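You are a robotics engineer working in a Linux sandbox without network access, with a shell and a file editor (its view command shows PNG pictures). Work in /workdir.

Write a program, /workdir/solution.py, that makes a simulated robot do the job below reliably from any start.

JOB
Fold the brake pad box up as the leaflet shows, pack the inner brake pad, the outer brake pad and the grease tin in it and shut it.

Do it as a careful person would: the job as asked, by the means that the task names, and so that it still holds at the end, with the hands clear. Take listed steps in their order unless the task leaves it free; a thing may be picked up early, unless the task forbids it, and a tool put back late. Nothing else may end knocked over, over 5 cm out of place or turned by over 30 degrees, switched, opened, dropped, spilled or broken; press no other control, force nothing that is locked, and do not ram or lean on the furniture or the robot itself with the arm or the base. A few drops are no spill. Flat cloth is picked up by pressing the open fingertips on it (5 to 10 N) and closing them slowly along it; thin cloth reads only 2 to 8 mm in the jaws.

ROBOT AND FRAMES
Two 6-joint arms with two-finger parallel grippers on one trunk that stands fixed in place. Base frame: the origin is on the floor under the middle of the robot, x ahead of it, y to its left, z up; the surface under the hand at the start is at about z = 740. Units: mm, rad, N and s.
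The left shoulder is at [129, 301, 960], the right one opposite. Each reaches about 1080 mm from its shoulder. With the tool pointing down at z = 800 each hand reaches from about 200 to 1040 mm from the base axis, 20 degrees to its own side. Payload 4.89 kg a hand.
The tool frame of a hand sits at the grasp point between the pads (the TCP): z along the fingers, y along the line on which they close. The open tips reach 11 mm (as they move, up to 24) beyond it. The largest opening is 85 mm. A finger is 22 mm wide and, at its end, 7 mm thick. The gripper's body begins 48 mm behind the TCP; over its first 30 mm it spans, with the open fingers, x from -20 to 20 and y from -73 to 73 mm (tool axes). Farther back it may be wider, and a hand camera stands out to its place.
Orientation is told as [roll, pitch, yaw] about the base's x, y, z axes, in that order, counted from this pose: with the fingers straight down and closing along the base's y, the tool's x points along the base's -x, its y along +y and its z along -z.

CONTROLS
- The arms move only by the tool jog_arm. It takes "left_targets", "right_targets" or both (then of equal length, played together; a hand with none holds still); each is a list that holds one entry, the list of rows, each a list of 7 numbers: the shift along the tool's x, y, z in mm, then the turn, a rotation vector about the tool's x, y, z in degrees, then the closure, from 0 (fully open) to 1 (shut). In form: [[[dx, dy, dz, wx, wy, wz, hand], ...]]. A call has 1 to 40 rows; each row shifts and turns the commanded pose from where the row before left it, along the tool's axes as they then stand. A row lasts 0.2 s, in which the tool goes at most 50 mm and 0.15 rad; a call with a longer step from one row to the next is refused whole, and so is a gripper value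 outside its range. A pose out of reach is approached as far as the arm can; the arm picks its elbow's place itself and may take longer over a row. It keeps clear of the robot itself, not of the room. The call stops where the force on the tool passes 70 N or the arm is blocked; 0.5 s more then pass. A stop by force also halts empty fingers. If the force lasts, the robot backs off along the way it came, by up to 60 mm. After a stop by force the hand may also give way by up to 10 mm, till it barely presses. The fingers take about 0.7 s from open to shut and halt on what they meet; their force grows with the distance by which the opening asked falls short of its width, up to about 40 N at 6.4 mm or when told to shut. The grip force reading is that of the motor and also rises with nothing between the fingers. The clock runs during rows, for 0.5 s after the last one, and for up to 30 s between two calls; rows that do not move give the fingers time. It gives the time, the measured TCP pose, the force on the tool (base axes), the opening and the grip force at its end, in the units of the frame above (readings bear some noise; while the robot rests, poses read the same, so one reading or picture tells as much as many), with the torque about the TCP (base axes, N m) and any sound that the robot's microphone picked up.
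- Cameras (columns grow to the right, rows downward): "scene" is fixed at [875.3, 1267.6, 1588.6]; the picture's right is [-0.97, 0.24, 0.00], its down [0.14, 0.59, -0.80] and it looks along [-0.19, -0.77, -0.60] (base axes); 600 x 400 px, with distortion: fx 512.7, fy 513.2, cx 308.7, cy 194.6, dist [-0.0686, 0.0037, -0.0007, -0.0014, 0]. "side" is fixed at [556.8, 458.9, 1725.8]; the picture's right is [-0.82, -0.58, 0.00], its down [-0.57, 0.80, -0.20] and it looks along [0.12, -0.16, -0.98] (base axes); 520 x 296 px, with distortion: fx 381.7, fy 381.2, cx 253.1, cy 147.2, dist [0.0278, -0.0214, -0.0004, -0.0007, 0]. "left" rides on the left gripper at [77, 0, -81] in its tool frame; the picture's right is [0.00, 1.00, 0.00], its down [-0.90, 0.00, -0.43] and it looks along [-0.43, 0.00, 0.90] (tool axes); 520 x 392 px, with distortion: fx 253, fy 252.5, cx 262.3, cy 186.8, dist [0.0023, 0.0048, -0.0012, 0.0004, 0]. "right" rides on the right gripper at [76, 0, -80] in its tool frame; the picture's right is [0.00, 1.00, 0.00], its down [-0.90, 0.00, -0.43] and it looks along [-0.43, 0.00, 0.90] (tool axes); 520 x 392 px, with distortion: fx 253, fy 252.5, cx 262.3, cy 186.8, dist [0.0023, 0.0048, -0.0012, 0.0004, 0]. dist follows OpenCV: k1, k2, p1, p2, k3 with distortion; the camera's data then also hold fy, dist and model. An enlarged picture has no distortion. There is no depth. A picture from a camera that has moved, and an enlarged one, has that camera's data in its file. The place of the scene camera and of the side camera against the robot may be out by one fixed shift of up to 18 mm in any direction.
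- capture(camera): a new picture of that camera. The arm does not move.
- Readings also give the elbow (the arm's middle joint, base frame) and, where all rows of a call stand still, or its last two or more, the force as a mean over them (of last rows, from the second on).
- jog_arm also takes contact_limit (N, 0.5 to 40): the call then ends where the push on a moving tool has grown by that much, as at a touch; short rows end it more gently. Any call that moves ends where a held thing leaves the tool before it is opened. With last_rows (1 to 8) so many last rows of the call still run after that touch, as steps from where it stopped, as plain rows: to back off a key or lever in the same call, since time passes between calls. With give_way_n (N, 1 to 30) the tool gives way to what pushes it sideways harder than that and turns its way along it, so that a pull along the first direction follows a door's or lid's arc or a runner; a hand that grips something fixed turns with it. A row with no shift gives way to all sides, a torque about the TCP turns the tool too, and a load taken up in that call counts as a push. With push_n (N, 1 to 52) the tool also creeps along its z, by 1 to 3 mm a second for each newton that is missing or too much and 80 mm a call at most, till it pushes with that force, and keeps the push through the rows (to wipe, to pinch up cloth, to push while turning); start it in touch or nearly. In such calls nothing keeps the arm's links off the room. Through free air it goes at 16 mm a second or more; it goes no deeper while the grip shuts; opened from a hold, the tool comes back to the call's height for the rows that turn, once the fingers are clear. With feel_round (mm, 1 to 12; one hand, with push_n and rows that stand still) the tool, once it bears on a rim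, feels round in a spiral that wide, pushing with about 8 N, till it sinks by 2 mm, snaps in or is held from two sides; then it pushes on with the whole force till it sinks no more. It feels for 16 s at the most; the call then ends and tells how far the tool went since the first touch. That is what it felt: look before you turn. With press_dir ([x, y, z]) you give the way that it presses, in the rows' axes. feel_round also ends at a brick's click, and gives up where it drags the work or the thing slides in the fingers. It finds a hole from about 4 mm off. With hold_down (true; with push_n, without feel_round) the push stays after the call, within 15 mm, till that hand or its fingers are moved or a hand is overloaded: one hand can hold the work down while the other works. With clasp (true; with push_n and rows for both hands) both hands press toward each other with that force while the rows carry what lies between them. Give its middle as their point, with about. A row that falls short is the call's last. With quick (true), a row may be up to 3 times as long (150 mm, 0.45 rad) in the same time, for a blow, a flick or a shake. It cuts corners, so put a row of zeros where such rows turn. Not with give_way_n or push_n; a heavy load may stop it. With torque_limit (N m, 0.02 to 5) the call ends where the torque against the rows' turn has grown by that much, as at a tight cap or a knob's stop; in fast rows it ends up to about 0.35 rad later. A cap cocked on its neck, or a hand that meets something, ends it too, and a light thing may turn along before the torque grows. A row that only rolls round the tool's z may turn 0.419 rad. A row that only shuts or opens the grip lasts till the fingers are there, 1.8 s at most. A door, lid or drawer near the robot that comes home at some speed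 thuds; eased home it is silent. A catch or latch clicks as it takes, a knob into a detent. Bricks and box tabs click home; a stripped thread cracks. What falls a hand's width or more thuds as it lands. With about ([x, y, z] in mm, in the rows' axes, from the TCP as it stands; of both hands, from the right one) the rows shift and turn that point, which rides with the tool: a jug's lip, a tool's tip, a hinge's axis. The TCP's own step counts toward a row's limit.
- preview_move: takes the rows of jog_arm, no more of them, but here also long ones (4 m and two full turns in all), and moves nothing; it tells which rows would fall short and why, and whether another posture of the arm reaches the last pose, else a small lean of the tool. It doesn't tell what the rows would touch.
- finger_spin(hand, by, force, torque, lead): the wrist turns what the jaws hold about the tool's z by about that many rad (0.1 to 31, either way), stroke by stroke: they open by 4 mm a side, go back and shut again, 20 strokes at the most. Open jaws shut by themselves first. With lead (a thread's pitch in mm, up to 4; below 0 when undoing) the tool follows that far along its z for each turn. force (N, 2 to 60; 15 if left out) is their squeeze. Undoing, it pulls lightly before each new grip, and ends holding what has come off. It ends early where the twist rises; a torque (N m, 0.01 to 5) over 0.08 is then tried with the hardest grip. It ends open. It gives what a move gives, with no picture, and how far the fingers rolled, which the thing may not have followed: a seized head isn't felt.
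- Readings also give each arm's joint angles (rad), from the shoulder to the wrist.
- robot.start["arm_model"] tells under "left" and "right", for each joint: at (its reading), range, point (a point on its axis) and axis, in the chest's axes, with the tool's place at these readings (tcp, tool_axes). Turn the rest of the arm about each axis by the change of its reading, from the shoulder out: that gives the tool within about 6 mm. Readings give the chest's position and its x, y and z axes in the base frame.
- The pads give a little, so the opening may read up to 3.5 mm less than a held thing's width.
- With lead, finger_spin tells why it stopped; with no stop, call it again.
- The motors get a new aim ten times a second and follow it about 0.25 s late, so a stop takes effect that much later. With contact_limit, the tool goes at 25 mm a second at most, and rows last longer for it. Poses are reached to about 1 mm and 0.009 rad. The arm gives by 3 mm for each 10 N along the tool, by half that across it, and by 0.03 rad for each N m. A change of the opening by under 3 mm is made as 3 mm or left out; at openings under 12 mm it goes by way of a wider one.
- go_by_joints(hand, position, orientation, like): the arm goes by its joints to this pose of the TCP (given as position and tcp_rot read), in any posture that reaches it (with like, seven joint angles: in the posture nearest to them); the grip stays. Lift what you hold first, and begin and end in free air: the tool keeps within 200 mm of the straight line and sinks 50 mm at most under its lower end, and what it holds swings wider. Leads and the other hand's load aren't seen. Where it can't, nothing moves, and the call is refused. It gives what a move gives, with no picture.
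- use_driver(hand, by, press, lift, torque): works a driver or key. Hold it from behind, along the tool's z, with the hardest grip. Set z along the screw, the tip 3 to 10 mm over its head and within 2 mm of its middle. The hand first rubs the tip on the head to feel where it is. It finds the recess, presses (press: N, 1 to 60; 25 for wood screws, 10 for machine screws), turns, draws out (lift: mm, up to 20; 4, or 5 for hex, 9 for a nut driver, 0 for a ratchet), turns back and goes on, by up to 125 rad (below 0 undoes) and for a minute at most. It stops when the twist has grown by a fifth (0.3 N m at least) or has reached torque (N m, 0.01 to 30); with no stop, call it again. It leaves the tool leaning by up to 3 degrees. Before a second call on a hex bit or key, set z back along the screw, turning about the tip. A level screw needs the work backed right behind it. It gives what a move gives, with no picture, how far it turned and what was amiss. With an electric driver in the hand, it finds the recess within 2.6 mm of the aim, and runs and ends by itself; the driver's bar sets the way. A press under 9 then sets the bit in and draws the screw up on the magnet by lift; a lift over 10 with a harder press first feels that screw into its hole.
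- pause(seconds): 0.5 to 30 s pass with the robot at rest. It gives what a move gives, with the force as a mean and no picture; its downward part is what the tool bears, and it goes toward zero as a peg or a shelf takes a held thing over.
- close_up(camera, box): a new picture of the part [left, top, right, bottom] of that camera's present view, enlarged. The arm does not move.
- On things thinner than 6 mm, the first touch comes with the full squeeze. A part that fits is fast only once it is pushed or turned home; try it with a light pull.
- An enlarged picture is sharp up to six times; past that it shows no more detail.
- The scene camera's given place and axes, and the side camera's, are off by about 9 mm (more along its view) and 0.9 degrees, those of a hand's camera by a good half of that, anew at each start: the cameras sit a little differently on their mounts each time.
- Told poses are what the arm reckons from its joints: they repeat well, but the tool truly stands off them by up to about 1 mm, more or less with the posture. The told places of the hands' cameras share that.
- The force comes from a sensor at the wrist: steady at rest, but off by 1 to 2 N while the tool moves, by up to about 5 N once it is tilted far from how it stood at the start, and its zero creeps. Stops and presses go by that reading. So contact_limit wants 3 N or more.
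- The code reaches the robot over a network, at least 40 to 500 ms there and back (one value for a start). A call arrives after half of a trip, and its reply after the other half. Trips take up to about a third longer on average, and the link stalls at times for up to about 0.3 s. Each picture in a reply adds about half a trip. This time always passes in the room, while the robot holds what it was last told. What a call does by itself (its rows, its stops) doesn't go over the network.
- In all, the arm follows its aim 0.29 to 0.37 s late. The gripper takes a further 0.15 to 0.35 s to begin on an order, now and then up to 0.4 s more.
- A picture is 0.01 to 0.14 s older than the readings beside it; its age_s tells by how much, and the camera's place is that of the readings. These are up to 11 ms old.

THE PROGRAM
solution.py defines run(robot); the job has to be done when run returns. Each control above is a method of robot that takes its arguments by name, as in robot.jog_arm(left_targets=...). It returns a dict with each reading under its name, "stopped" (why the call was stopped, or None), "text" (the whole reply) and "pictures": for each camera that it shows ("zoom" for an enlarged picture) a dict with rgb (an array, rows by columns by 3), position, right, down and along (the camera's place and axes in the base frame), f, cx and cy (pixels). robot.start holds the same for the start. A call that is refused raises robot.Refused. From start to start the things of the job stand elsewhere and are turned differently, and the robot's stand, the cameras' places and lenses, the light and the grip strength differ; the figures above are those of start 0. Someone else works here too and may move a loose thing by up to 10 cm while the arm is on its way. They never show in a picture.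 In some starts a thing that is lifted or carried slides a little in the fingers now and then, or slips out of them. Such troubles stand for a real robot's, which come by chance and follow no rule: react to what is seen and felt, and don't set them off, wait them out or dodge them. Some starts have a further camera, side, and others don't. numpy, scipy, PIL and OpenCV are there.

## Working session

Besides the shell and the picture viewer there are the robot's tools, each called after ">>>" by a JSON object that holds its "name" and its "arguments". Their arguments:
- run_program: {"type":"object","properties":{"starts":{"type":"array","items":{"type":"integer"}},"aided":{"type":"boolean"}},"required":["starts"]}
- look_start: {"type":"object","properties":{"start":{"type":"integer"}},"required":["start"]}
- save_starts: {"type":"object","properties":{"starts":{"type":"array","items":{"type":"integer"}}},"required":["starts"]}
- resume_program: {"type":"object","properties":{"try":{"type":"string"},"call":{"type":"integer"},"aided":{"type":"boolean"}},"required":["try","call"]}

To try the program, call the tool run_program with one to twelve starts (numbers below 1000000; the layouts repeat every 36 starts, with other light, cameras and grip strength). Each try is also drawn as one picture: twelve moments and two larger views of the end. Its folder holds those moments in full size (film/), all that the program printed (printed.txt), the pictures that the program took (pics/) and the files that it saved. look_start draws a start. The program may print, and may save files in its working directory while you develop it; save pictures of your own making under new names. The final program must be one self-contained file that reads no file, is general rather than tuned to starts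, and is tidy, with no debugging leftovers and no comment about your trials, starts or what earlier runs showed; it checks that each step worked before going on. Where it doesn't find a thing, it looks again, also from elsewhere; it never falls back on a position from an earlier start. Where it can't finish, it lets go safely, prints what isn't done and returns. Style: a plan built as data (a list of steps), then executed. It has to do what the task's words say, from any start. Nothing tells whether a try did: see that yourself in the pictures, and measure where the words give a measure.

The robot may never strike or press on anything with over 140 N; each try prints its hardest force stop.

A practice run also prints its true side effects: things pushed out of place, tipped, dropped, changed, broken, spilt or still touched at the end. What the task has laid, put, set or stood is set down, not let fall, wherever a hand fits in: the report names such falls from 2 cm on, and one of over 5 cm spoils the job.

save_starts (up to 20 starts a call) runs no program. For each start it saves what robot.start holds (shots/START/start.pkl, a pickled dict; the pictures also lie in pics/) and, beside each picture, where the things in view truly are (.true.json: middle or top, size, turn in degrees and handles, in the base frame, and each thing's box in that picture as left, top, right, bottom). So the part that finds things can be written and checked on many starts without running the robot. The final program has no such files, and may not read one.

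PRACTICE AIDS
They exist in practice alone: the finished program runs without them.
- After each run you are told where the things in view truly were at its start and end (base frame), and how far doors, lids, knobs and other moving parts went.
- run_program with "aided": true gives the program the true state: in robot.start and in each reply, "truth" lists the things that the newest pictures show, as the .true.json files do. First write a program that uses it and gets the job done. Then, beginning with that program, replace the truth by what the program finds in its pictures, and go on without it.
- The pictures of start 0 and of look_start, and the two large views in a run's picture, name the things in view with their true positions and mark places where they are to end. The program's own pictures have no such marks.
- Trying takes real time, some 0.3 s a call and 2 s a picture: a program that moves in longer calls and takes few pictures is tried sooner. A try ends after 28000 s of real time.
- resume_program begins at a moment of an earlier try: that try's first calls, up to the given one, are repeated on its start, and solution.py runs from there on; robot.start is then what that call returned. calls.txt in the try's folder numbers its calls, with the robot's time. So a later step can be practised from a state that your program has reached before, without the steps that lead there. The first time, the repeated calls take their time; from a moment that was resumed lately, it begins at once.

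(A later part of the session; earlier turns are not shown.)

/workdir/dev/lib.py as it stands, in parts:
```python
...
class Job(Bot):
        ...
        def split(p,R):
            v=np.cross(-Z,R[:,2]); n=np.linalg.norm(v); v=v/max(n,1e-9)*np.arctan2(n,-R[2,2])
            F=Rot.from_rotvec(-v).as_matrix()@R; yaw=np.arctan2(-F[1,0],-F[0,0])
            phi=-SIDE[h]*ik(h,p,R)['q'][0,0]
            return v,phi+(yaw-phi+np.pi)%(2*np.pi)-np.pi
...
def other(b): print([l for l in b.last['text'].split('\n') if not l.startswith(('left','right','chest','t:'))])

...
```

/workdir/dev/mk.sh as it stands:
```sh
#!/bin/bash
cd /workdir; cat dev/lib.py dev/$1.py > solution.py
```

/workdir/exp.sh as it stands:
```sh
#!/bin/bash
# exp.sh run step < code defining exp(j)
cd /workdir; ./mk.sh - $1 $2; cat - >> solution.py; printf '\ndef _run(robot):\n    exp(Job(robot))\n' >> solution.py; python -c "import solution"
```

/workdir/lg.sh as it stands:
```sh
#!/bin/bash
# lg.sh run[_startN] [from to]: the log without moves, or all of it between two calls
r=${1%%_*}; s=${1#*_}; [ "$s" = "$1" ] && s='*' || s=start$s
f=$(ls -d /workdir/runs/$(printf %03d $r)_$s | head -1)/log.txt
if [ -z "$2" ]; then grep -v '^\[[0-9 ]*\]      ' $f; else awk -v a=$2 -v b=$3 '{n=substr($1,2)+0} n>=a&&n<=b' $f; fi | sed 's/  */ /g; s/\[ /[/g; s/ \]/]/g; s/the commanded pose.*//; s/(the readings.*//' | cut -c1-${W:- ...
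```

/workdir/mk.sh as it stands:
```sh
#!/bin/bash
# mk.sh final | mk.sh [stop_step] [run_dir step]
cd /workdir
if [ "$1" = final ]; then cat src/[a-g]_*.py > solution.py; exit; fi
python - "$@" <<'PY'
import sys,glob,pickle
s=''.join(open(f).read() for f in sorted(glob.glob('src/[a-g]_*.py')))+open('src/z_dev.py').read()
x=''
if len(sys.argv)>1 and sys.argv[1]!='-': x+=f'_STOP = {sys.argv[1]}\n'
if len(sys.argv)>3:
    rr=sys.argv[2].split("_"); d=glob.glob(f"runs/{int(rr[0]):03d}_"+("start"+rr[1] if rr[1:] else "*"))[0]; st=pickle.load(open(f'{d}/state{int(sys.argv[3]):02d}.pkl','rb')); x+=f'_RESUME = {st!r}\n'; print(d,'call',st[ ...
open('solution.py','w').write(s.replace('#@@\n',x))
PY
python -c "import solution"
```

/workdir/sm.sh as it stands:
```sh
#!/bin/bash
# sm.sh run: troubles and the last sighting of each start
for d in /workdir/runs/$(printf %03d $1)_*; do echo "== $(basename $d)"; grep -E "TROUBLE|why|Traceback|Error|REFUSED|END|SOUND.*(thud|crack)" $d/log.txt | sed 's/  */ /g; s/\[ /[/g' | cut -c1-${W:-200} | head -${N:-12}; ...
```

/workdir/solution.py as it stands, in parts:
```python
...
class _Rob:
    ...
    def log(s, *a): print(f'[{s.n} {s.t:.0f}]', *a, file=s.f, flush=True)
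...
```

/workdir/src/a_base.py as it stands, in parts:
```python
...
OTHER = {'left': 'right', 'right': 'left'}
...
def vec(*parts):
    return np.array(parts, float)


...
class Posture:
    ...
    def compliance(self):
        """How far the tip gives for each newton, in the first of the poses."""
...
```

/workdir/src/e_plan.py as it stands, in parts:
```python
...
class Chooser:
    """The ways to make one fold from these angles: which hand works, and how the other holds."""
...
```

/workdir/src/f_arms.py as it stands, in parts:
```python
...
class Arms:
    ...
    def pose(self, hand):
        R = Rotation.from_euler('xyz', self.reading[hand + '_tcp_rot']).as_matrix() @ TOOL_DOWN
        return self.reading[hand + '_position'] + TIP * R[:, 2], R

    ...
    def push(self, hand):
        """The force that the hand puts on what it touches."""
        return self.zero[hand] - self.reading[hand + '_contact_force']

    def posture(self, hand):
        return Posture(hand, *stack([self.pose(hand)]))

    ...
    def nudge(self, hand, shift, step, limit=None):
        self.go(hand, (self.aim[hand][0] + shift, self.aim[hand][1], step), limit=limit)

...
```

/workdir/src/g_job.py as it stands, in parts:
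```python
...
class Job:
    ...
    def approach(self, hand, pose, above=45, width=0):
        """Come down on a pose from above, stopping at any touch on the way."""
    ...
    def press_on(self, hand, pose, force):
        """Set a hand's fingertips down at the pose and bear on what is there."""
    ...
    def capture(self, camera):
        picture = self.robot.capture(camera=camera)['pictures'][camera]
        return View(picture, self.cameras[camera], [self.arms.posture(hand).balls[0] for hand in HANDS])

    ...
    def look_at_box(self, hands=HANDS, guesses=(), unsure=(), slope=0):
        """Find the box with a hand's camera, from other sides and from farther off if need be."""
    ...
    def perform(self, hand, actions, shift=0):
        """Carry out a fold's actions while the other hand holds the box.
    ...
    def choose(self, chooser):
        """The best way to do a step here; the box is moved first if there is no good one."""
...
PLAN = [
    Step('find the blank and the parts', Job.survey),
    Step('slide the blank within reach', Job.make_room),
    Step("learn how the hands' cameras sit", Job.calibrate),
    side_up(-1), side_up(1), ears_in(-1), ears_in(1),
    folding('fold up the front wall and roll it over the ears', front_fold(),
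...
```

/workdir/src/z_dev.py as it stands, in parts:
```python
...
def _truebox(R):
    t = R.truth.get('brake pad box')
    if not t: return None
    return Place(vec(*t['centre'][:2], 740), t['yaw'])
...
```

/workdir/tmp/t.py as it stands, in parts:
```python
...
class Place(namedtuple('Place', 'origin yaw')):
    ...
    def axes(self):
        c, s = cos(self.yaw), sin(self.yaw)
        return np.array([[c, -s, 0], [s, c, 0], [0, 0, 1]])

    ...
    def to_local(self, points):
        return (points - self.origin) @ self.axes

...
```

>>> {"name": "run_program", "arguments": {"starts": [0,1,2,3], "aided": true}}

```text
start 0: the program ran to its end; ended at 1397 s after 488 calls; force stops 0; side effects: none; picture: runs/062_start0/film.png
truly, at the start (base frame, mm): brake pad box middle [580.0, 357.0, 741.0], turned 125.0 degrees; inner brake pad middle [867.0, 470.0, 749.0], turned -142.0 degrees; brake pad box inside top [579.0, 356.0, 743.0], turned 125.0 degrees; outer brake pad middle [796.0, 250.0, 749.0], turned 107.0 degrees; grease tin middle [669.0, 193.0, 749.0], turned 86.0 degrees; brake pad box right side middle [515.0, 449.0, 741.0], turned to 0.0 degrees (shut 90.0, open 0.0); brake pad box right front ear middle [595.0, 505.0, 741.0], turned to -0.0 degrees (shut 90.0, open 0.0); brake pad box right back ear middle [438.0, 395.0, 741.0], turned to 0.0 degrees (shut 90.0, open 0.0); brake pad box front wall middle [659.0, 412.0, 741.0], turned to -0.0 degrees (shut 90.0, open 0.0); brake pad box wall top middle [679.0, 426.0, 741.0], turned to -0.0 degrees (shut 90.0, open 0.0); brake pad box inner wall middle [699.0, 440.0, 741.0], turned to 0.0 degrees (shut 90.0, open 0.0); brake pad box left lid wing middle [485.0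, 164.0, 741.0], turned to 0.0 degrees (shut 90.0, open 0.0); brake pad box back wall middle [502.0, 302.0, 741.0], turned to -0.0 degrees (shut 90.0, open 0.0); brake pad box left back ear middle [567.0, 210.0, 741.0], turned to 0.0 degrees (shut 90.0, open 0.0); brake pad box right lid wing middle [366.0, 333.0, 741.0], turned to 0.0 degrees (shut 90.0, open 0.0); brake pad box lid middle [428.0, 250.0, 741.0], turned to 0.0 degrees (shut 90.0, open 0.0)
truly, at the end (base frame, mm): brake pad box middle [622.0, 227.0, 741.0], turned 102.0 degrees; inner brake pad middle [633.0, 179.0, 752.0], turned -169.0 degrees; brake pad box inside top [620.0, 226.0, 743.0], turned 102.0 degrees; outer brake pad middle [611.0, 273.0, 752.0], turned 12.0 degrees; grease tin middle [621.0, 227.0, 752.0], turned 144.0 degrees; brake pad box right back ear middle [538.0, 277.0, 763.0], turned to 89.4 degrees (shut 90.0, open 0.0); brake pad box right lid wing middle [599.0, 310.0, 767.0], turned to 92.4 degrees (shut 90.0, open 0.0); brake pad box right side middle [602.0, 316.0, 763.0], turned to 90.4 degrees (shut 90.0, open 0.0); brake pad box back wall middle [548.0, 210.0, 763.0], turned to 87.1 degrees (shut 90.0, open 0.0)
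truly, parts that move: brake pad box right side turns from 90 (shut) to 0 (open) degrees: 0 at the start, 0 to 161 on the way, 90.4 at the end; brake pad box right front ear turns from 90 (shut) to 0 (open) degrees: -0 at the start, -78.9 to 153.3 on the way, 89.6 at the end; brake pad box right back ear turns from 90 (shut) to 0 (open) degrees: 0 at the start, -78.9 to 157.4 on the way, 89.4 at the end; brake pad box front wall turns from 90 (shut) to 0 (open) degrees: -0 at the start, -0.1 to 90.6 on the way, 89.3 at the end; brake pad box wall top turns from 90 (shut) to 0 (open) degrees: -0 at the start, -0 to 98.8 on the way, 90.7 at the end; brake pad box inner wall turns from 90 (shut) to 0 (open) degrees: 0 at the start, 0 to 98.4 on the way, 88.3 at the end; brake pad box left lid wing turns from 90 (shut) to 0 (open) degrees: 0 at the start, 0 to 172 on the way, 90.2 at the end; brake pad box back wall turns from 90 (shut) to 0 (open) degrees: -0 at the start, -0.3 to 90.6 on the way, 87.1 at the end
The box is folded, packed and shut.

start 1: the program ran to its end; ended at 1295 s after 537 calls; force stops 0; side effects: none; picture: runs/062_start1/film.png
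truly, at the start (base frame, mm): brake pad box middle [713.0, 437.0, 741.0], turned 129.0 degrees; inner brake pad middle [930.0, 314.0, 749.0], turned -122.0 degrees; brake pad box inside top [712.0, 436.0, 743.0], turned 129.0 degrees; outer brake pad middle [779.0, 231.0, 749.0], turned 35.0 degrees; grease tin middle [715.0, 106.0, 749.0], turned 31.0 degrees; brake pad box right lid wing middle [501.0, 399.0, 741.0], turned to 0.0 degrees (shut 90.0, open 0.0); brake pad box right back ear middle [568.0, 465.0, 741.0], turned to 0.0 degrees (shut 90.0, open 0.0); brake pad box lid middle [568.0, 320.0, 741.0], turned to 0.0 degrees (shut 90.0, open 0.0); brake pad box back wall middle [639.0, 377.0, 741.0], turned to -0.0 degrees (shut 90.0, open 0.0); brake pad box lid flap middle [501.0, 266.0, 741.0], turned to 0.0 degrees (shut 90.0, open 0.0); brake pad box right side middle [643.0, 525.0, 741.0], turned to 0.0 degrees (shut 90.0, open 0.0); brake pad box left lid wing middle [630.0, 238.0, 741.0], turned to 0.0 degrees (shut 90.0, open 0.0); brake pad box left back ear middle [710.0, 289.0, 741.0], turned to 0.0 degrees (shut 90.0, open 0.0); brake pad box right front ear middle [719.0, 586.0, 741.0], turned to -0.0 degrees (shut 90.0, open 0.0); brake pad box left side middle [784.0, 348.0, 741.0], turned to 0.0 degrees (shut 90.0, open 0.0); brake pad box front wall middle [788.0, 497.0, 741.0], turned to -0.0 degrees (shut 90.0, open 0.0)
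truly, at the end (base frame, mm): brake pad box middle [623.0, 211.0, 741.0], turned 123.0 degrees; inner brake pad middle [646.0, 167.0, 752.0], turned -146.0 degrees; brake pad box inside top [621.0, 210.0, 743.0], turned 123.0 degrees; outer brake pad middle [591.0, 249.0, 752.0], turned 33.0 degrees; grease tin middle [618.0, 207.0, 752.0], turned 34.0 degrees; brake pad box right lid wing middle [445.0, 199.0, 824.0], turned to 91.1 degrees (shut 90.0, open 0.0); brake pad box right side middle [573.0, 288.0, 763.0], turned to 90.1 degrees (shut 90.0, open 0.0); brake pad box lid flap middle [441.0, 94.0, 869.0], turned to 58.3 degrees (shut 90.0, open 0.0); brake pad box right back ear middle [525.0, 228.0, 763.0], turned to 86.4 degrees (shut 90.0, open 0.0)
truly, parts that move: brake pad box right lid wing turns from 90 (shut) to 0 (open) degrees: 0 at the start, 0 to 172 on the way, 91.1 at the end; brake pad box right back ear turns from 90 (shut) to 0 (open) degrees: 0 at the start, -78.9 to 156 on the way, 86.4 at the end; brake pad box lid turns from 90 (shut) to 0 (open) degrees: 0 at the start, -15.1 to 39.2 on the way, 0.6 at the end; brake pad box back wall turns from 90 (shut) to 0 (open) degrees: -0 at the start, -0.3 to 87.5 on the way, 37 at the end; brake pad box lid flap turns from 90 (shut) to 0 (open) degrees: 0 at the start, 0 to 111.4 on the way, 58.3 at the end; brake pad box right side turns from 90 (shut) to 0 (open) degrees: 0 at the start, 0 to 161 on the way, 90.1 at the end; brake pad box left lid wing turns from 90 (shut) to 0 (open) degrees: 0 at the start, 0 to 172 on the way, 92.6 at the end; brake pad box left back ear turns from 90 (shut) to 0 (open) degrees: 0 at the start, -78.9 to 158.5 on the way, 87.8 at the end
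fold the lid's flap: the card has slipped from the finger
shut the lid and tuck in its flap: stopped in row 29 (right hand): the force on the tool changed by as much as was asked; the commanded pose now lies on the row's line, as far along as the tool got
shut the lid and tuck in its flap: stopped in row 4 (right hand): the force on the tool changed by as much as was asked; the commanded pose now lies on the row's line, as far along as the tool got
shut the lid and tuck in its flap: stopped in row 4 (right hand): the force on the tool changed by as much as was asked; the commanded pose now lies on the row's line, as far along as the tool got
shut the lid and tuck in its flap: stopped in row 4 (right hand): the force on the tool changed by as much as was asked; the commanded pose now lies on the row's line, as far along as the tool got
shut the lid and tuck in its flap: stopped in row 4 (right hand): the force on the tool changed by as much as was asked; the commanded pose now lies on the row's line, as far along as the tool got
Not done: shut the lid and tuck in its flap

start 2: the program ran to its end; ended at 1010 s after 346 calls; force stops 0; side effects: none; picture: runs/062_start2/film.png
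truly, at the start (base frame, mm): brake pad box middle [721.0, 379.0, 741.0], turned 106.0 degrees; inner brake pad middle [1062.0, 389.0, 749.0], turned -43.0 degrees; brake pad box inside top [720.0, 378.0, 743.0], turned 106.0 degrees; outer brake pad middle [833.0, 136.0, 749.0], turned 174.0 degrees; grease tin middle [697.0, 88.0, 749.0], turned -129.0 degrees; brake pad box right lid wing middle [511.0, 425.0, 741.0], turned to 0.0 degrees (shut 90.0, open 0.0); brake pad box right back ear middle [598.0, 461.0, 741.0], turned to 0.0 degrees (shut 90.0, open 0.0); brake pad box lid middle [542.0, 327.0, 741.0], turned to -0.0 degrees (shut 90.0, open 0.0); brake pad box back wall middle [629.0, 352.0, 741.0], turned to -0.0 degrees (shut 90.0, open 0.0); brake pad box right side middle [690.0, 488.0, 741.0], turned to 0.0 degrees (shut 90.0, open 0.0); brake pad box lid flap middle [460.0, 303.0, 741.0], turned to 0.0 degrees (shut 90.0, open 0.0); brake pad box left lid wing middle [569.0, 227.0, 741.0], turned to 0.0 degrees (shut 90.0, open 0.0); brake pad box left back ear middle [662.0, 244.0, 741.0], turned to 0.0 degrees (shut 90.0, open 0.0); brake pad box right front ear middle [784.0, 515.0, 741.0], turned to -0.0 degrees (shut 90.0, open 0.0); brake pad box left side middle [753.0, 270.0, 741.0], turned to 0.0 degrees (shut 90.0, open 0.0); brake pad box front wall middle [813.0, 406.0, 741.0], turned to -0.0 degrees (shut 90.0, open 0.0)
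truly, at the end (base frame, mm): brake pad box middle [657.0, 154.0, 741.0], turned 103.0 degrees; inner brake pad middle [1062.0, 389.0, 749.0], turned -43.0 degrees; brake pad box inside top [656.0, 154.0, 743.0], turned 103.0 degrees; outer brake pad middle [684.0, -87.0, 749.0], turned 173.0 degrees; grease tin middle [683.0, -180.0, 749.0], turned -129.0 degrees; brake pad box right lid wing middle [450.0, 214.0, 742.0], turned to 0.0 degrees (shut 90.0, open 0.0)
truly, parts that move: brake pad box right lid wing turns from 90 (shut) to 0 (open) degrees: 0 at the start, 0 to 0.1 on the way, 0 at the end; brake pad box right back ear turns from 90 (shut) to 0 (open) degrees: 0 at the start, -78.9 to 155.7 on the way, 86.6 at the end; brake pad box lid turns from 90 (shut) to 0 (open) degrees: -0 at the start, -0.3 to -0 on the way, -0.2 at the end; brake pad box back wall turns from 90 (shut) to 0 (open) degrees: -0 at the start, -0 to 0.3 on the way, 0.2 at the end; brake pad box right side turns from 90 (shut) to 0 (open) degrees: 0 at the start, 0 to 161 on the way, 90.4 at the end; brake pad box lid flap turns from 90 (shut) to 0 (open) degrees: 0 at the start, 0 to 0 on the way, 0 at the end; brake pad box left lid wing turns from 90 (shut) to 0 (open) degrees: 0 at the start, 0 to 0.2 on the way, 0.1 at the end; brake pad box left back ear turns from 90 (shut) to 0 (open) degrees: 0 at the start, -78.9 to 158.5 on the way, 88.4 at the end
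fold up the front wall and roll it over the ears: the fold doesn't go home
fold up the front wall and roll it over the ears: the fold doesn't go home
fold up the front wall and roll it over the ears: the fold doesn't go home
fold up the front wall and roll it over the ears: the fold doesn't go home
fold up the front wall and roll it over the ears: the fold doesn't go home
Not done: fold up the front wall and roll it over the ears; fold the lid's left wing; fold the lid's right wing; fold the lid's flap; crease the lid; raise the back wall; pack the inner brake pad; pack the outer brake pad; pack the grease tin; shut the lid and tuck in its flap

start 3: the program ran to its end; ended at 914 s after 326 calls; force stops 0; side effects: none; picture: runs/062_start3/film.png
truly, at the start (base frame, mm): brake pad box middle [717.0, 27.0, 741.0], turned -20.0 degrees; inner brake pad middle [1055.0, 321.0, 749.0], turned 82.0 degrees; brake pad box inside top [718.0, 29.0, 743.0], turned -20.0 degrees; outer brake pad middle [957.0, 83.0, 749.0], turned -155.0 degrees; grease tin middle [804.0, -213.0, 749.0], turned 82.0 degrees; brake pad box left lid wing middle [685.0, 240.0, 741.0], turned to 0.0 degrees (shut 90.0, open 0.0); brake pad box left back ear middle [644.0, 156.0, 741.0], turned to 0.0 degrees (shut 90.0, open 0.0); brake pad box lid middle [781.0, 202.0, 741.0], turned to 0.0 degrees (shut 90.0, open 0.0); brake pad box lid flap middle [811.0, 283.0, 741.0], turned to 0.0 degrees (shut 90.0, open 0.0); brake pad box back wall middle [750.0, 117.0, 741.0], turned to -0.0 degrees (shut 90.0, open 0.0); brake pad box inner wall middle [667.0, -109.0, 741.0], turned to 0.0 degrees (shut 90.0, open 0.0); brake pad box left side middle [611.0, 66.0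, 741.0], turned to 0.0 degrees (shut 90.0, open 0.0); brake pad box wall top middle [675.0, -86.0, 741.0], turned to -0.0 degrees (shut 90.0, open 0.0); brake pad box right front ear middle [789.0, -104.0, 741.0], turned to -0.0 degrees (shut 90.0, open 0.0); brake pad box front wall middle [684.0, -63.0, 741.0], turned to -0.0 degrees (shut 90.0, open 0.0); brake pad box right lid wing middle [879.0, 169.0, 741.0], turned to 0.0 degrees (shut 90.0, open 0.0)
truly, at the end (base frame, mm): brake pad box middle [699.0, -5.0, 741.0], turned -22.0 degrees; inner brake pad middle [1055.0, 321.0, 749.0], turned 82.0 degrees; brake pad box inside top [700.0, -3.0, 743.0], turned -22.0 degrees; outer brake pad middle [957.0, 83.0, 749.0], turned -155.0 degrees; grease tin middle [804.0, -213.0, 749.0], turned 82.0 degrees
truly, parts that move: brake pad box left lid wing turns from 90 (shut) to 0 (open) degrees: 0 at the start, 0 to 0 on the way, 0 at the end; brake pad box left back ear turns from 90 (shut) to 0 (open) degrees: 0 at the start, -78.9 to 156.3 on the way, 86.4 at the end; brake pad box lid turns from 90 (shut) to 0 (open) degrees: 0 at the start, -0.2 to 0 on the way, -0.1 at the end; brake pad box lid flap turns from 90 (shut) to 0 (open) degrees: 0 at the start, 0 to 0 on the way, -0 at the end; brake pad box back wall turns from 90 (shut) to 0 (open) degrees: -0 at the start, -0 to 0.3 on the way, 0.1 at the end; brake pad box inner wall turns from 90 (shut) to 0 (open) degrees: 0 at the start, 0 to 78.5 on the way, 43.7 at the end; brake pad box left side turns from 90 (shut) to 0 (open) degrees: 0 at the start, 0 to 161.1 on the way, 90 at the end; brake pad box wall top turns from 90 (shut) to 0 (open) degrees: -0 at the start, -0 to 99 on the way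, 55.7 at the end
fold up the front wall and roll it over the ears: the fold doesn't go home
fold up the front wall and roll it over the ears: the fold doesn't go home
fold up the front wall and roll it over the ears: the fold doesn't go home
fold up the front wall and roll it over the ears: the fold doesn't go home
fold up the front wall and roll it over the ears: the fold doesn't go home
Not done: fold up the front wall and roll it over the ears; fold the lid's left wing; fold the lid's right wing; fold the lid's flap; crease the lid; raise the back wall; pack the inner brake pad; pack the outer brake pad; pack the grease tin; shut the lid and tuck in its flap
```

```bash
cd /workdir; ./sm.sh 62
```

```text
== 062_start0
[488 1396] END cpu 52
[487 1392] see share 0.98 moved 5.1 box [623.2 227.4] 102.1 err [ 0.1 -1.2] 0.1 | fw=89/89? wt=90/91 iw=90/88 bw=84/87 lid=93/94 flap=85/85 ls=93/91 lfe=89/90? lbe=89/89 lw=91/90 rs=94/90 rfe=88/90? rbe=88/89 rw=95/92
== 062_start1
[321 792] TROUBLE the card has slipped from the finger ['run', 'carry_out', 'carry_out', '<lambda>', 'crease', 'perform']
[467 1113] TROUBLE stopped in row 29 (right hand): the force on the tool changed by as mu ['carry_out', 'carry_out', 'shut', 'go', 'play']
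[467 1113] why ["stopped in row 29 (right hand): the force on the tool changed by as much as was asked; the commanded pose now lies on the row's line, as far along as the tool got"] gap [173.]
[483 1153] TROUBLE stopped in row 4 (right hand): the force on the tool changed by as muc ['carry_out', 'carry_out', 'shut', 'go', 'play']
[483 1153] why ["stopped in row 4 (right hand): the force on the tool changed by as much as was asked; the commanded pose now lies on the row's line, as far along as the tool got"] gap [204.]
[499 1194] TROUBLE stopped in row 4 (right hand): the force on the tool changed by as muc ['carry_out', 'carry_out', 'shut', 'go', 'play']
[499 1194] why ["stopped in row 4 (right hand): the force on the tool changed by as much as was asked; the commanded pose now lies on the row's line, as far along as the tool got"] gap [202.]
[515 1234] TROUBLE stopped in row 4 (right hand): the force on the tool changed by as muc ['carry_out', 'carry_out', 'shut', 'go', 'play']
[515 1234] why ["stopped in row 4 (right hand): the force on the tool changed by as much as was asked; the commanded pose now lies on the row's line, as far along as the tool got"] gap [196.]
[531 1275] TROUBLE stopped in row 4 (right hand): the force on the tool changed by as muc ['carry_out', 'carry_out', 'shut', 'go', 'play']
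[531 1275] why ["stopped in row 4 (right hand): the force on the tool changed by as much as was asked; the commanded pose now lies on the row's line, as far along as the tool got"] gap [194.]
[537 1295] END cpu 38
[536 1290] see share 0.86 moved 4.0 box [624.1 210.7] 122.7 err [-0.9 -0.8] -0.3 | fw=90/89 wt=90/88 iw=90/91 bw=28/37 lid=25/1 flap=61/58 ls=93/91? lfe=88/90? lbe=87/88? lw=96/93 rs=95/90 rfe=89/90 rbe=90/86 rw=96/91
== 062_start2
[216 607] TROUBLE the fold doesn't go home ['run', 'carry_out', 'carry_out', '<lambda>', 'crease', 'perform']
[247 702] TROUBLE the fold doesn't go home ['run', 'carry_out', 'carry_out', '<lambda>', 'crease', 'perform']
[277 794] TROUBLE the fold doesn't go home ['run', 'carry_out', 'carry_out', '<lambda>', 'crease', 'perform']
[308 892] TROUBLE the fold doesn't go home ['run', 'carry_out', 'carry_out', '<lambda>', 'crease', 'perform']
[340 990] TROUBLE the fold doesn't go home ['run', 'carry_out', 'carry_out', '<lambda>', 'crease', 'perform']
[346 1010] END cpu 35
[345 1006] see share 0.99 moved 1.9 box [657.3 153.4] 102.4 err [-0.7 -0.2] -0.6 | fw=14/16? wt=54/56? iw=44/39 ls=92/90 lfe=90/87 lbe=93/88 rs=93/90 rfe=87/86? rbe=87/87
== 062_start3
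[192 527] TROUBLE the fold doesn't go home ['run', 'carry_out', 'carry_out', '<lambda>', 'crease', 'perform']
[223 618] TROUBLE the fold doesn't go home ['run', 'carry_out', 'carry_out', '<lambda>', 'crease', 'perform']
[256 709] TROUBLE the fold doesn't go home ['run', 'carry_out', 'carry_out', '<lambda>', 'crease', 'perform']
[287 801] TROUBLE the fold doesn't go home ['run', 'carry_out', 'carry_out', '<lambda>', 'crease', 'perform']
[320 894] TROUBLE the fold doesn't go home ['run', 'carry_out', 'carry_out', '<lambda>', 'crease', 'perform']
[326 914] END cpu 18
[325 908] see share 0.98 moved 2.3 box [698. -4.6] 337.5 err [-1.1 0. ] -0.5 | fw=24/27 wt=79/56 iw=22/44 ls=96/90 lfe=89/86 lbe=90/86 rs=95/90 rfe=90/87 rbe=88/85
```

```bash
cd /workdir; cat > st.sh <<'EOF'
#!/bin/bash
# st.sh run_start step [lines]: the moves of a step
r=${1%%_*}; f=/workdir/runs/$(printf %03d $r)_start${1#*_}/log.txt
awk -v s="===== $2 " 'index($0,"=====")&&on{exit} index($0,s){on=1} on' $f | sed 's/  */ /g; s/\[ /[/g; s/ \]/]/g; s/ w 0$//; s/^\[\([0-9]*\) [0-9]*\]/\1/; s/ left / L/; s/ right / R/; s/ other.*//; s/ tip//; s/ push//' | cut -c1-${W:-150} | tail -n +${4:-1} | head -${3:-40}
EOF
chmod +x st.sh; for s in 62_0 62_2 62_3; do ./st.sh $s 7 30 6| grep -v "^[0-9]* see"; echo; done
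```

```text
234 R3 [-15.2 30.2 6.9] aim [-14.2 30.2 -1.6] [2.4 -2.7 -15.6]
237 L36 [0.6 -180.5 56.8] aim [0. -181. 57.] [-1. -0.3 -0.1]
238 L3 [0.2 -181.1 57.1] aim [0. -181. 57.] [-1.2 0.1 -0.6]
239 L6 [-0. -181.1 11.8] aim [0. -181. 12.] [0.9 -0.6 0.8]
240 R5 [-15.5 29.5 6.5] aim [-18.4 33. -20.8] [-2.1 -0.7 -48.1]
241 R1 [-15.4 29.5 6.6] aim [-17.7 30.9 -17.9] [-1.8 -2.9 -43.8]
242 R1 [-15.4 29.5 6.6] aim [-17.2 30.3 -18.2] [0.9 -5.2 -44.4]
243 L5 [0.2 -180.4 -0.3] aim [0.2 -180.2 -2.3] [0.1 -0.8 -2.9]
244 L6 [-0.1 -175.2 -0.1] aim [0.4 -173.5 -4.6] [0.4 2.6 -7.6]
245 L4 [-0.2 -175.1 0.1] aim [-0.8 -167.1 -5.5] [-1.5 19.2 -5.8]
246 L1 [-0.2 -175. 0.] aim [-0.1 -168.4 -4.2] [-0.6 16.7 -4.]
247 L11 [0.3 -173.3 13.9] aim [0.5 -168.1 11.8] [0.6 12.8 -0.8]
248 L22 [0.6 -183.9 36.8] aim [0.7 -184.4 36.3] [0.2 -0.8 0.3]
251 L85 [-1.2 -31. 4.3] aim [-0. -32. 4.] [0.5 -2.6 -1.3]
252 R3 [-15.4 29.5 6.6] aim [-16.2 37.2 -23.4] [1.8 10.4 -49.7]
253 SOUND heard: click, click
253 L39 [0.1 -55.4 9.3] aim [2.4 -63.4 5.3] [-0.5 -27.2 -15.5]
255 L6 [-0.9 -48.8 9.] aim [-0. -48. 9.] [0.1 0.1 0.7]
256 R5 [-15.2 28.7 6.6] aim [-16.2 28.8 -8.6] [1.1 -5.2 -27.7]
257 R1 [-15.3 28.7 6.6] aim [-16.3 31.3 -11.] [-0.7 3.2 -29.3]
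258 R1 [-15.2 28.7 6.5] aim [-16.4 30.1 -10.9] [-0. -2.7 -30.6]
259 L20 [-0.5 -67.7 45.1] aim [1.1 -65.8 33.4] [-1.8 0.2 -23.5]
261 L8 [-1.4 -69.7 62.4] aim [-0. -70. 62.] [-0.2 -1.1 1.9]
263 R5 [-15.2 27.5 7.2] aim [-14.5 26.5 5.8] [1.2 -1.6 -4.1]
264 R5 [-15.6 27. 65.7] aim [-14.5 26.5 65.8] [1.1 0.2 0.8]

185 R2 [33.8 33. 8.] aim [33.3 33.3 0.2] [3.1 -3.5 -15.9]
188 L36 [-0.5 -180. 55.7] aim [-0. -181. 57.] [0. -0.5 0.1]
189 L3 [0.2 -181.1 57.1] aim [-0. -181. 57.] [0.2 -0.6 0.]
190 L6 [1. -180.9 12.5] aim [-0. -181. 12.] [0.1 0.4 -0.1]
191 R5 [34. 33.2 7.7] aim [28.6 37.3 -18.5] [-3. 2.2 -46.6]
192 R1 [34.1 33.1 7.7] aim [29.4 34.4 -16.] [0.3 -6.6 -45.7]
193 L5 [1.1 -179.9 -0.1] aim [0.2 -180.2 -2.5] [-0. 0.8 -2.6]
194 L1 [1. -180. -0.2] aim [0.2 -180.2 -3.4] [-1.7 -1.2 -4.8]
195 L7 [0.5 -175.1 -0.2] aim [0.5 -173.5 -5.9] [-0.1 3.5 -8.9]
196 L4 [0.5 -175.1 0.] aim [-1.2 -167.1 -6.6] [0.5 22.2 -6.1]
197 L1 [0.4 -174.9 0.] aim [-1.1 -169.7 -4.3] [-1.5 13.6 -2.4]
198 L1 [0.4 -174.9 0.] aim [-0.6 -168.1 -6.] [1.2 19.3 -4.8]
199 L1 [0.3 -174.8 0.] aim [-1. -169.1 -5.] [-2. 16.7 -3.4]
200 L11 [0.2 -173.4 13.8] aim [-0.2 -168.7 10.8] [1.9 13.2 -1.5]
201 L22 [0.7 -183.5 37.1] aim [0.2 -185. 35.7] [-0.5 0.1 0.2]
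204 L85 [-0.6 -30.6 5.5] aim [-0. -31.8 4.] [-0.7 -2.4 -1.]
205 R2 [34.3 33. 7.8] aim [31. 41. -20.] [1.2 9.8 -50.1]
206 L40 [2. -50.5 19.1] aim [3.2 -63. 4.4] [-5.9 -42.6 -36.3]
208 L6 [0.1 -47.5 10.8] aim [-0. -47.8 9.] [0.1 -1.6 -2.1]
209 R5 [33.9 30.3 7.8] aim [30.9 31. -4.7] [-2.7 -2.5 -25.5]
210 R1 [33.8 30.3 7.9] aim [32. 33.1 -7.7] [3.2 0.9 -30.5]
211 R1 [33.9 30.2 7.8] aim [30.4 32.3 -7.6] [-0.2 -2.2 -30.8]
212 L20 [1.7 -65.2 33.5] aim [1.4 -65.6 32.2] [-0.2 0.2 -0.4]
213 L3 [1.2 -65.1 21.8] aim [1.4 -65.6 20.4] [-0.4 0.2 -0.1]
214 L3 [1.5 -65.5 9.8] aim [1.4 -65.6 8.4] [-0.2 0.9 0.5]
215 L4 [1.2 -65.4 2.7] aim [1.4 -65.6 -3.9] [0.3 -2.8 -11.2]
216 TROUBLE the fold doesn't go home ['run', 'carry_out', 'carry_out', '<lambda>', 'crease', 'perform']
217 L9 [1.3 -64.8 86.4] aim [1.2 -65.4 85.] [-0.1 0.2 0.2]
218 R11 [34. 29.8 84.6] aim [33.9 30. 85.] [-1. -0.4 -0.9]

162 L2 [2.3 28.8 6.5] aim [2.8 29. 0.1] [4.4 1.1 -14.8]
165 R14 [0.1 -180.7 56.] aim [0. -181. 57.] [0.3 1. -1.]
166 R3 [-0.3 -180.5 57.1] aim [0. -181. 57.] [0. 0.2 -0.4]
167 R6 [-0.8 -180.8 12.2] aim [0. -181. 12.] [-0.2 0.1 -0.7]
168 L5 [3.8 27.4 6.1] aim [-3. 23.6 -17.3] [-7.4 -2.6 -45.7]
169 L1 [3.8 27.4 6.] aim [-0.3 22.8 -15.7] [0.4 -7.1 -45.1]
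170 R5 [-1.5 -181.1 -0.6] aim [-0.6 -181.4 -1.9] [-1.6 -1. -2.4]
171 R1 [-1.7 -181.2 -0.7] aim [-0.6 -181.4 -2.7] [0.6 0. -3.9]
172 R6 [-1.1 -176.7 -0.9] aim [-1.2 -175.8 -4.6] [-0. 6.1 -8.2]
173 R4 [-1.1 -176.6 -0.7] aim [-0.8 -168.8 -1.] [-1. 22. -4.1]
174 R1 [-1.1 -176.5 -0.7] aim [-0.3 -170.7 -1.3] [1.8 17.3 -4.2]
175 R1 [-1.2 -176.5 -0.8] aim [-1.1 -170.8 -1.5] [-0.9 16.2 -3.7]
176 R11 [-1.1 -175.6 12.5] aim [-1.4 -171. 12.6] [-4. 11.7 -0.7]
177 R22 [-1.1 -184.8 33.5] aim [-0.3 -185. 33.7] [-0.4 0.2 -0.1]
180 R85 [-0.8 -32.9 5.2] aim [0. -33.5 4.] [-0.9 -2.8 -2.]
181 L3 [4.1 27.3 6.1] aim [0.1 31.1 -16.5] [-2.3 11.3 -46.4]
182 L1 [4.1 27.4 6.1] aim [0.6 30.5 -16.9] [1.5 11.6 -48.5]
183 R38 [-0.7 -52.8 19.4] aim [-2.1 -68.6 -1.2] [1.9 -38. -31.8]
185 R8 [0.6 -49. 10.7] aim [0. -49.5 9.] [0.4 -2. -0.9]
186 L4 [4.4 24. 6.1] aim [2.8 21.6 -7.4] [3.6 -3.5 -28.]
187 L1 [4.4 24. 6.2] aim [1.3 23.1 -9.] [-0. 0.5 -31.1]
188 R19 [-2.5 -73.9 36.9] aim [-3.4 -73.7 35.3] [0. -0.3 -0.7]
189 R3 [-2.6 -74.2 25.4] aim [-3.4 -73.7 23.8] [-0.7 -0.9 -1.8]
190 R3 [-2.4 -74. 14.7] aim [-3.4 -73.7 12.8] [-0.2 -0.5 -2.3]
191 R3 [-2.3 -73.7 5.2] aim [-3.4 -73.7 2.1] [-1.2 -0.6 -4.9]
192 TROUBLE the fold doesn't go home ['run', 'carry_out', 'carry_out', '<lambda>', 'crease', 'perform']
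193 R8 [-1.6 -73.8 86.5] aim [-2.2 -73.7 85.] [-0. 0.3 0.4]
194 L11 [3.5 23.5 85.] aim [4.3 24.1 85.] [0.2 -0.9 0.]
```

```bash
cd /workdir; cat > tmp/front_exp.py <<'EOF'
def ang(j,tag,h):
    f=set()
    for c in j.cameras: j.robot.capture(camera=c); f|=j.robot.fresh
    B=j.room.box; t=_truebox(j.robot); a=j.arms
    j.robot.log(tag,' '.join(f"{''.join(w[0] for w in k.split())}{j.robot.truth[k]['now']:.0f}" for k in ('front wall','wall top','inner wall','left side','right side','left front ear','right front ear') if k in f),'box',B.to_local(t.origin)[1].round(1),'tip',B.to_local(a.pose(h)[0])[1:],'F',(a.push(h)@B.axes)[1:],'hold',(a.push(OTHER[h])@B.axes)[1:])
def prep(j):
    room=j.room; step=PLAN[7]
    hand, actions, hold = j.choose(Chooser(step.fold, room.angles)); holder=OTHER[hand]
    j.press_on(holder, room.box.pose(hold), 15); j.look_at_box([hand])
    j.approach(hand, room.box.pose(actions[0][:2])); j.pressing.add(hand)
    k=[i for i,a in enumerate(actions) if isinstance(a,Brace)][1]
    shift=j.perform(hand, actions[1:k+1]); return hand,shift,actions[k+1:]
EOF
(cat tmp/front_exp.py; cat <<'EOF'
def exp(j):
    h,shift,rest=prep(j); a=j.arms; B=j.room.box; ang(j,'go',h); give=a.posture(h).compliance()
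    for i in range(16):
        F=a.push(h)@B.axes
        want=np.clip(-F[1]*.15,0,5)
        d=vec(0,-2.5,0)+(B.axes.T@give@B.axes)@vec(0,0,np.clip(want-F[2],-4,6))
        a.nudge(h,B.axes@d,1.5); ang(j,f'p{i}',h)
        if a.push(h)@B.axes[:,1]<-36: break
EOF
) | ./exp.sh 62_2 7
```

```text
runs/062_start2 call 180
```

>>> {"name": "resume_program", "arguments": {"try": "062_start2", "call": 180, "aided": true}}

```text
start 2: the program ran to its end; ended at 626 s after 103 calls; force stops 0; side effects: pad box is still touched; pad box inner is still touched; picture: runs/063_start2/film.png
truly, at the start (base frame, mm): brake pad box middle [721.0, 379.0, 741.0], turned 106.0 degrees; inner brake pad middle [1062.0, 389.0, 749.0], turned -43.0 degrees; brake pad box inside top [720.0, 378.0, 743.0], turned 106.0 degrees; outer brake pad middle [833.0, 136.0, 749.0], turned 174.0 degrees; grease tin middle [697.0, 88.0, 749.0], turned -129.0 degrees; brake pad box right lid wing middle [511.0, 425.0, 741.0], turned to 0.0 degrees (shut 90.0, open 0.0); brake pad box right back ear middle [598.0, 461.0, 741.0], turned to 0.0 degrees (shut 90.0, open 0.0); brake pad box lid middle [542.0, 327.0, 741.0], turned to -0.0 degrees (shut 90.0, open 0.0); brake pad box back wall middle [629.0, 352.0, 741.0], turned to -0.0 degrees (shut 90.0, open 0.0); brake pad box right side middle [690.0, 488.0, 741.0], turned to 0.0 degrees (shut 90.0, open 0.0); brake pad box lid flap middle [460.0, 303.0, 741.0], turned to 0.0 degrees (shut 90.0, open 0.0); brake pad box left lid wing middle [569.0, 227.0, 741.0], turned to 0.0 degrees (shut 90.0, open 0.0); brake pad box left back ear middle [662.0, 244.0, 741.0], turned to 0.0 degrees (shut 90.0, open 0.0);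 brake pad box right front ear middle [784.0, 515.0, 741.0], turned to -0.0 degrees (shut 90.0, open 0.0); brake pad box left side middle [753.0, 270.0, 741.0], turned to 0.0 degrees (shut 90.0, open 0.0); brake pad box front wall middle [813.0, 406.0, 741.0], turned to -0.0 degrees (shut 90.0, open 0.0)
truly, at the end (base frame, mm): brake pad box middle [662.0, 153.0, 741.0], turned 103.0 degrees; inner brake pad middle [1062.0, 389.0, 749.0], turned -43.0 degrees; brake pad box inside top [660.0, 153.0, 743.0], turned 103.0 degrees; outer brake pad middle [684.0, -87.0, 749.0], turned 173.0 degrees; grease tin middle [683.0, -180.0, 749.0], turned -129.0 degrees; brake pad box inner wall middle [727.0, 168.0, 766.0], turned to 107.0 degrees (shut 90.0, open 0.0); brake pad box front wall middle [734.0, 170.0, 763.0], turned to 89.5 degrees (shut 90.0, open 0.0); brake pad box wall top middle [731.0, 169.0, 786.0], turned to 70.2 degrees (shut 90.0, open 0.0); brake pad box right back ear middle [577.0, 202.0, 762.0], turned to 86.9 degrees (shut 90.0, open 0.0); brake pad box right side middle [641.0, 242.0, 763.0], turned to 90.8 degrees (shut 90.0, open 0.0); brake pad box back wall middle [568.0, 132.0, 741.0], turned to 0.3 degrees (shut 90.0, open 0.0); brake pad box left side middle [682.0, 64.0, 763.0], turned to 90.5 degrees (shut 90.0, open 0.0); brake pad box left back ear middle [607.0, 72.0, 763.0], turned to 88.6 degrees (shut 90.0, open 0.0); brake pad box lid middle [480.0, 111.0, 742.0], turned to -0.2 degrees (shut 90.0, open 0.0); brake pad box right lid wing middle [454.0, 211.0, 742.0], turned to 0.0 degrees (shut 90.0, open 0.0); brake pad box left lid wing middle [501.0, 10.0, 742.0], turned to 0.1 degrees (shut 90.0, open 0.0)
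truly, parts that move: brake pad box right lid wing turns from 90 (shut) to 0 (open) degrees: 0 at the start, 0 to 0.1 on the way, 0 at the end; brake pad box right back ear turns from 90 (shut) to 0 (open) degrees: 0 at the start, -78.9 to 155.7 on the way, 86.9 at the end; brake pad box lid turns from 90 (shut) to 0 (open) degrees: -0 at the start, -0.2 to -0 on the way, -0.2 at the end; brake pad box back wall turns from 90 (shut) to 0 (open) degrees: -0 at the start, -0 to 0.3 on the way, 0.3 at the end; brake pad box right side turns from 90 (shut) to 0 (open) degrees: 0 at the start, 0 to 161 on the way, 90.8 at the end; brake pad box lid flap turns from 90 (shut) to 0 (open) degrees: 0 at the start, 0 to 0 on the way, -0 at the end; brake pad box left lid wing turns from 90 (shut) to 0 (open) degrees: 0 at the start, 0 to 0.2 on the way, 0.1 at the end; brake pad box left back ear turns from 90 (shut) to 0 (open) degrees: 0 at the start, -78.9 to 158.5 on the way, 88.6 at the end
```

```bash
cd /workdir; ./lg.sh 63 | grep -v see
```

```text
[208 577] go fw90 wt98 iw48 ls90 rs91 lfe90 rfe90 box 1.1 tip [-30.3 5.2] F [-2.7 -1.1] hold [10.8 -48.3]
[213 580] p0 fw88 wt98 iw51 ls90 rs91 box 1.1 tip [-32.2 4.3] F [-5.4 1.3] hold [10.4 -48.6]
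[218 583] p1 fw88 wt97 iw54 ls90 rs91 box 1.1 tip [-34.4 3.8] F [-6.1 2.6] hold [10.2 -48.5]
[223 586] p2 fw88 wt97 iw57 ls90 rs91 box 2.0 tip [-36.2 2.9] F [-6.6 3.9] hold [10.2 -48.4]
[228 589] p3 fw88 wt97 iw59 ls90 rs91 box 2.0 tip [-37. 2.6] F [-10.5 -0.5] hold [10.4 -48.]
[233 592] p4 fw88 wt96 iw62 ls90 rs91 box 1.1 tip [-38.2 2.7] F [-14.4 0.] hold [10.4 -48.]
[238 596] p5 fw88 wt86 iw78 ls90 rs91 box 1.1 tip [-41.4 4.] F [-15.7 0.2] hold [10.8 -48.2]
[243 599] p6 fw89 wt78 iw90 ls90 rs91 box 1.1 tip [-44.8 4.4] F [-15. 2.3] hold [11.1 -48.1]
[248 602] p7 fw89 wt74 iw97 ls90 rs91 box 1.1 tip [-47.1 4.4] F [-13.2 2.] hold [11.1 -48.2]
[253 605] p8 fw89 wt70 iw104 ls90 rs91 box 1.1 tip [-49.4 4.5] F [-13. 1.3] hold [11.1 -48.2]
[258 608] p9 fw90 wt70 iw107 ls90 rs91 box 1.1 tip [-51.7 4.8] F [-16.7 0.4] hold [11.4 -48.]
[263 611] p10 fw90 wt70 iw107 ls90 rs91 box 1.1 tip [-52.1 4.8] F [-23.1 1.4] hold [12. -47.8]
[268 614] p11 fw90 wt70 iw107 ls90 rs91 box -0.9 tip [-53.2 4.8] F [-30.2 3.3] hold [14.7 -47.6]
[273 617] p12 fw90 wt70 iw107 ls90 rs91 box -1.9 tip [-54.7 4.8] F [-33.8 3.] hold [18. -46.6]
[278 621] p13 fw90 wt70 iw107 ls90 rs91 box -3.9 tip [-56.7 5.1] F [-35.6 5.1] hold [21.5 -47.]
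[283 624] p14 fw90 wt70 iw107 ls90 rs91 box -6.8 tip [-59. 5.3] F [-37.9 2.8] hold [21.4 -47.1]
[283 624] END cpu 2
```

```bash
cd /workdir; ls; wc -l src/*; cat mk.sh exp.sh lg.sh sm.sh st.sh x.sh
```

```text
dev
exp.sh
lg.sh
mk.sh
pics
runs
shots
sm.sh
solution.py
src
st.sh
start0
tmp
x.sh
   151 src/a_base.py
   115 src/b_box.py
   304 src/c_see.py
   188 src/d_folds.py
   448 src/e_plan.py
    98 src/f_arms.py
   626 src/g_job.py
   119 src/z_dev.py
  2049 total
#!/bin/bash
# mk.sh final | mk.sh [stop_step] [run_dir step]
cd /workdir
if [ "$1" = final ]; then cat src/[a-g]_*.py > solution.py; exit; fi
python - "$@" <<'PY'
import sys,glob,pickle
s=''.join(open(f).read() for f in sorted(glob.glob('src/[a-g]_*.py')))+open('src/z_dev.py').read()
x=''
if len(sys.argv)>1 and sys.argv[1]!='-': x+=f'_STOP = {sys.argv[1]}\n'
if len(sys.argv)>3:
    rr=sys.argv[2].split("_"); d=glob.glob(f"runs/{int(rr[0]):03d}_"+("start"+rr[1] if rr[1:] else "*"))[0]; st=pickle.load(open(f'{d}/state{int(sys.argv[3]):02d}.pkl','rb')); x+=f'_RESUME = {st!r}\n'; print(d,'call',st['n'])
open('solution.py','w').write(s.replace('#@@\n',x))
PY
python -c "import solution"
#!/bin/bash
# exp.sh run step < code defining exp(j)
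cd /workdir; ./mk.sh - $1 $2; cat - >> solution.py; printf '\ndef _run(robot):\n    exp(Job(robot))\n' >> solution.py; python -c "import solution"
#!/bin/bash
# lg.sh run[_startN] [from to]: the log without moves, or all of it between two calls
r=${1%%_*}; s=${1#*_}; [ "$s" = "$1" ] && s='*' || s=start$s
f=$(ls -d /workdir/runs/$(printf %03d $r)_$s | head -1)/log.txt
if [ -z "$2" ]; then grep -v '^\[[0-9 ]*\]      ' $f; else awk -v a=$2 -v b=$3 '{n=substr($1,2)+0} n>=a&&n<=b' $f; fi | sed 's/  */ /g; s/\[ /[/g; s/ \]/]/g; s/the commanded pose.*//; s/(the readings.*//' | cut -c1-${W:-230}
#!/bin/bash
# sm.sh run: troubles and the last sighting of each start
for d in /workdir/runs/$(printf %03d $1)_*; do echo "== $(basename $d)"; grep -E "TROUBLE|why|Traceback|Error|REFUSED|END|SOUND.*(thud|crack)" $d/log.txt | sed 's/  */ /g; s/\[ /[/g' | cut -c1-${W:-200} | head -${N:-12}; grep "see share" $d/log.txt | tail -1 | sed 's/  */ /g' | cut -c1-260; done
#!/bin/bash
# st.sh run_start step [lines]: the moves of a step
r=${1%%_*}; f=/workdir/runs/$(printf %03d $r)_start${1#*_}/log.txt
awk -v s="===== $2 " 'index($0,"=====")&&on{exit} index($0,s){on=1} on' $f | sed 's/  */ /g; s/\[ /[/g; s/ \]/]/g; s/ w 0$//; s/^\[\([0-9]*\) [0-9]*\]/\1/; s/ left / L/; s/ right / R/; s/ other.*//; s/ tip//; s/ push//' | cut -c1-${W:-150} | tail -n +${4:-1} | head -${3:-40}
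#!/bin/bash
# run stdin with the sources and the capture helpers
cd /workdir; cat src/[a-g]_*.py tmp/capl.py - > tmp/x$$.py; python tmp/x$$.py "$@"; rm tmp/x$$.py
```

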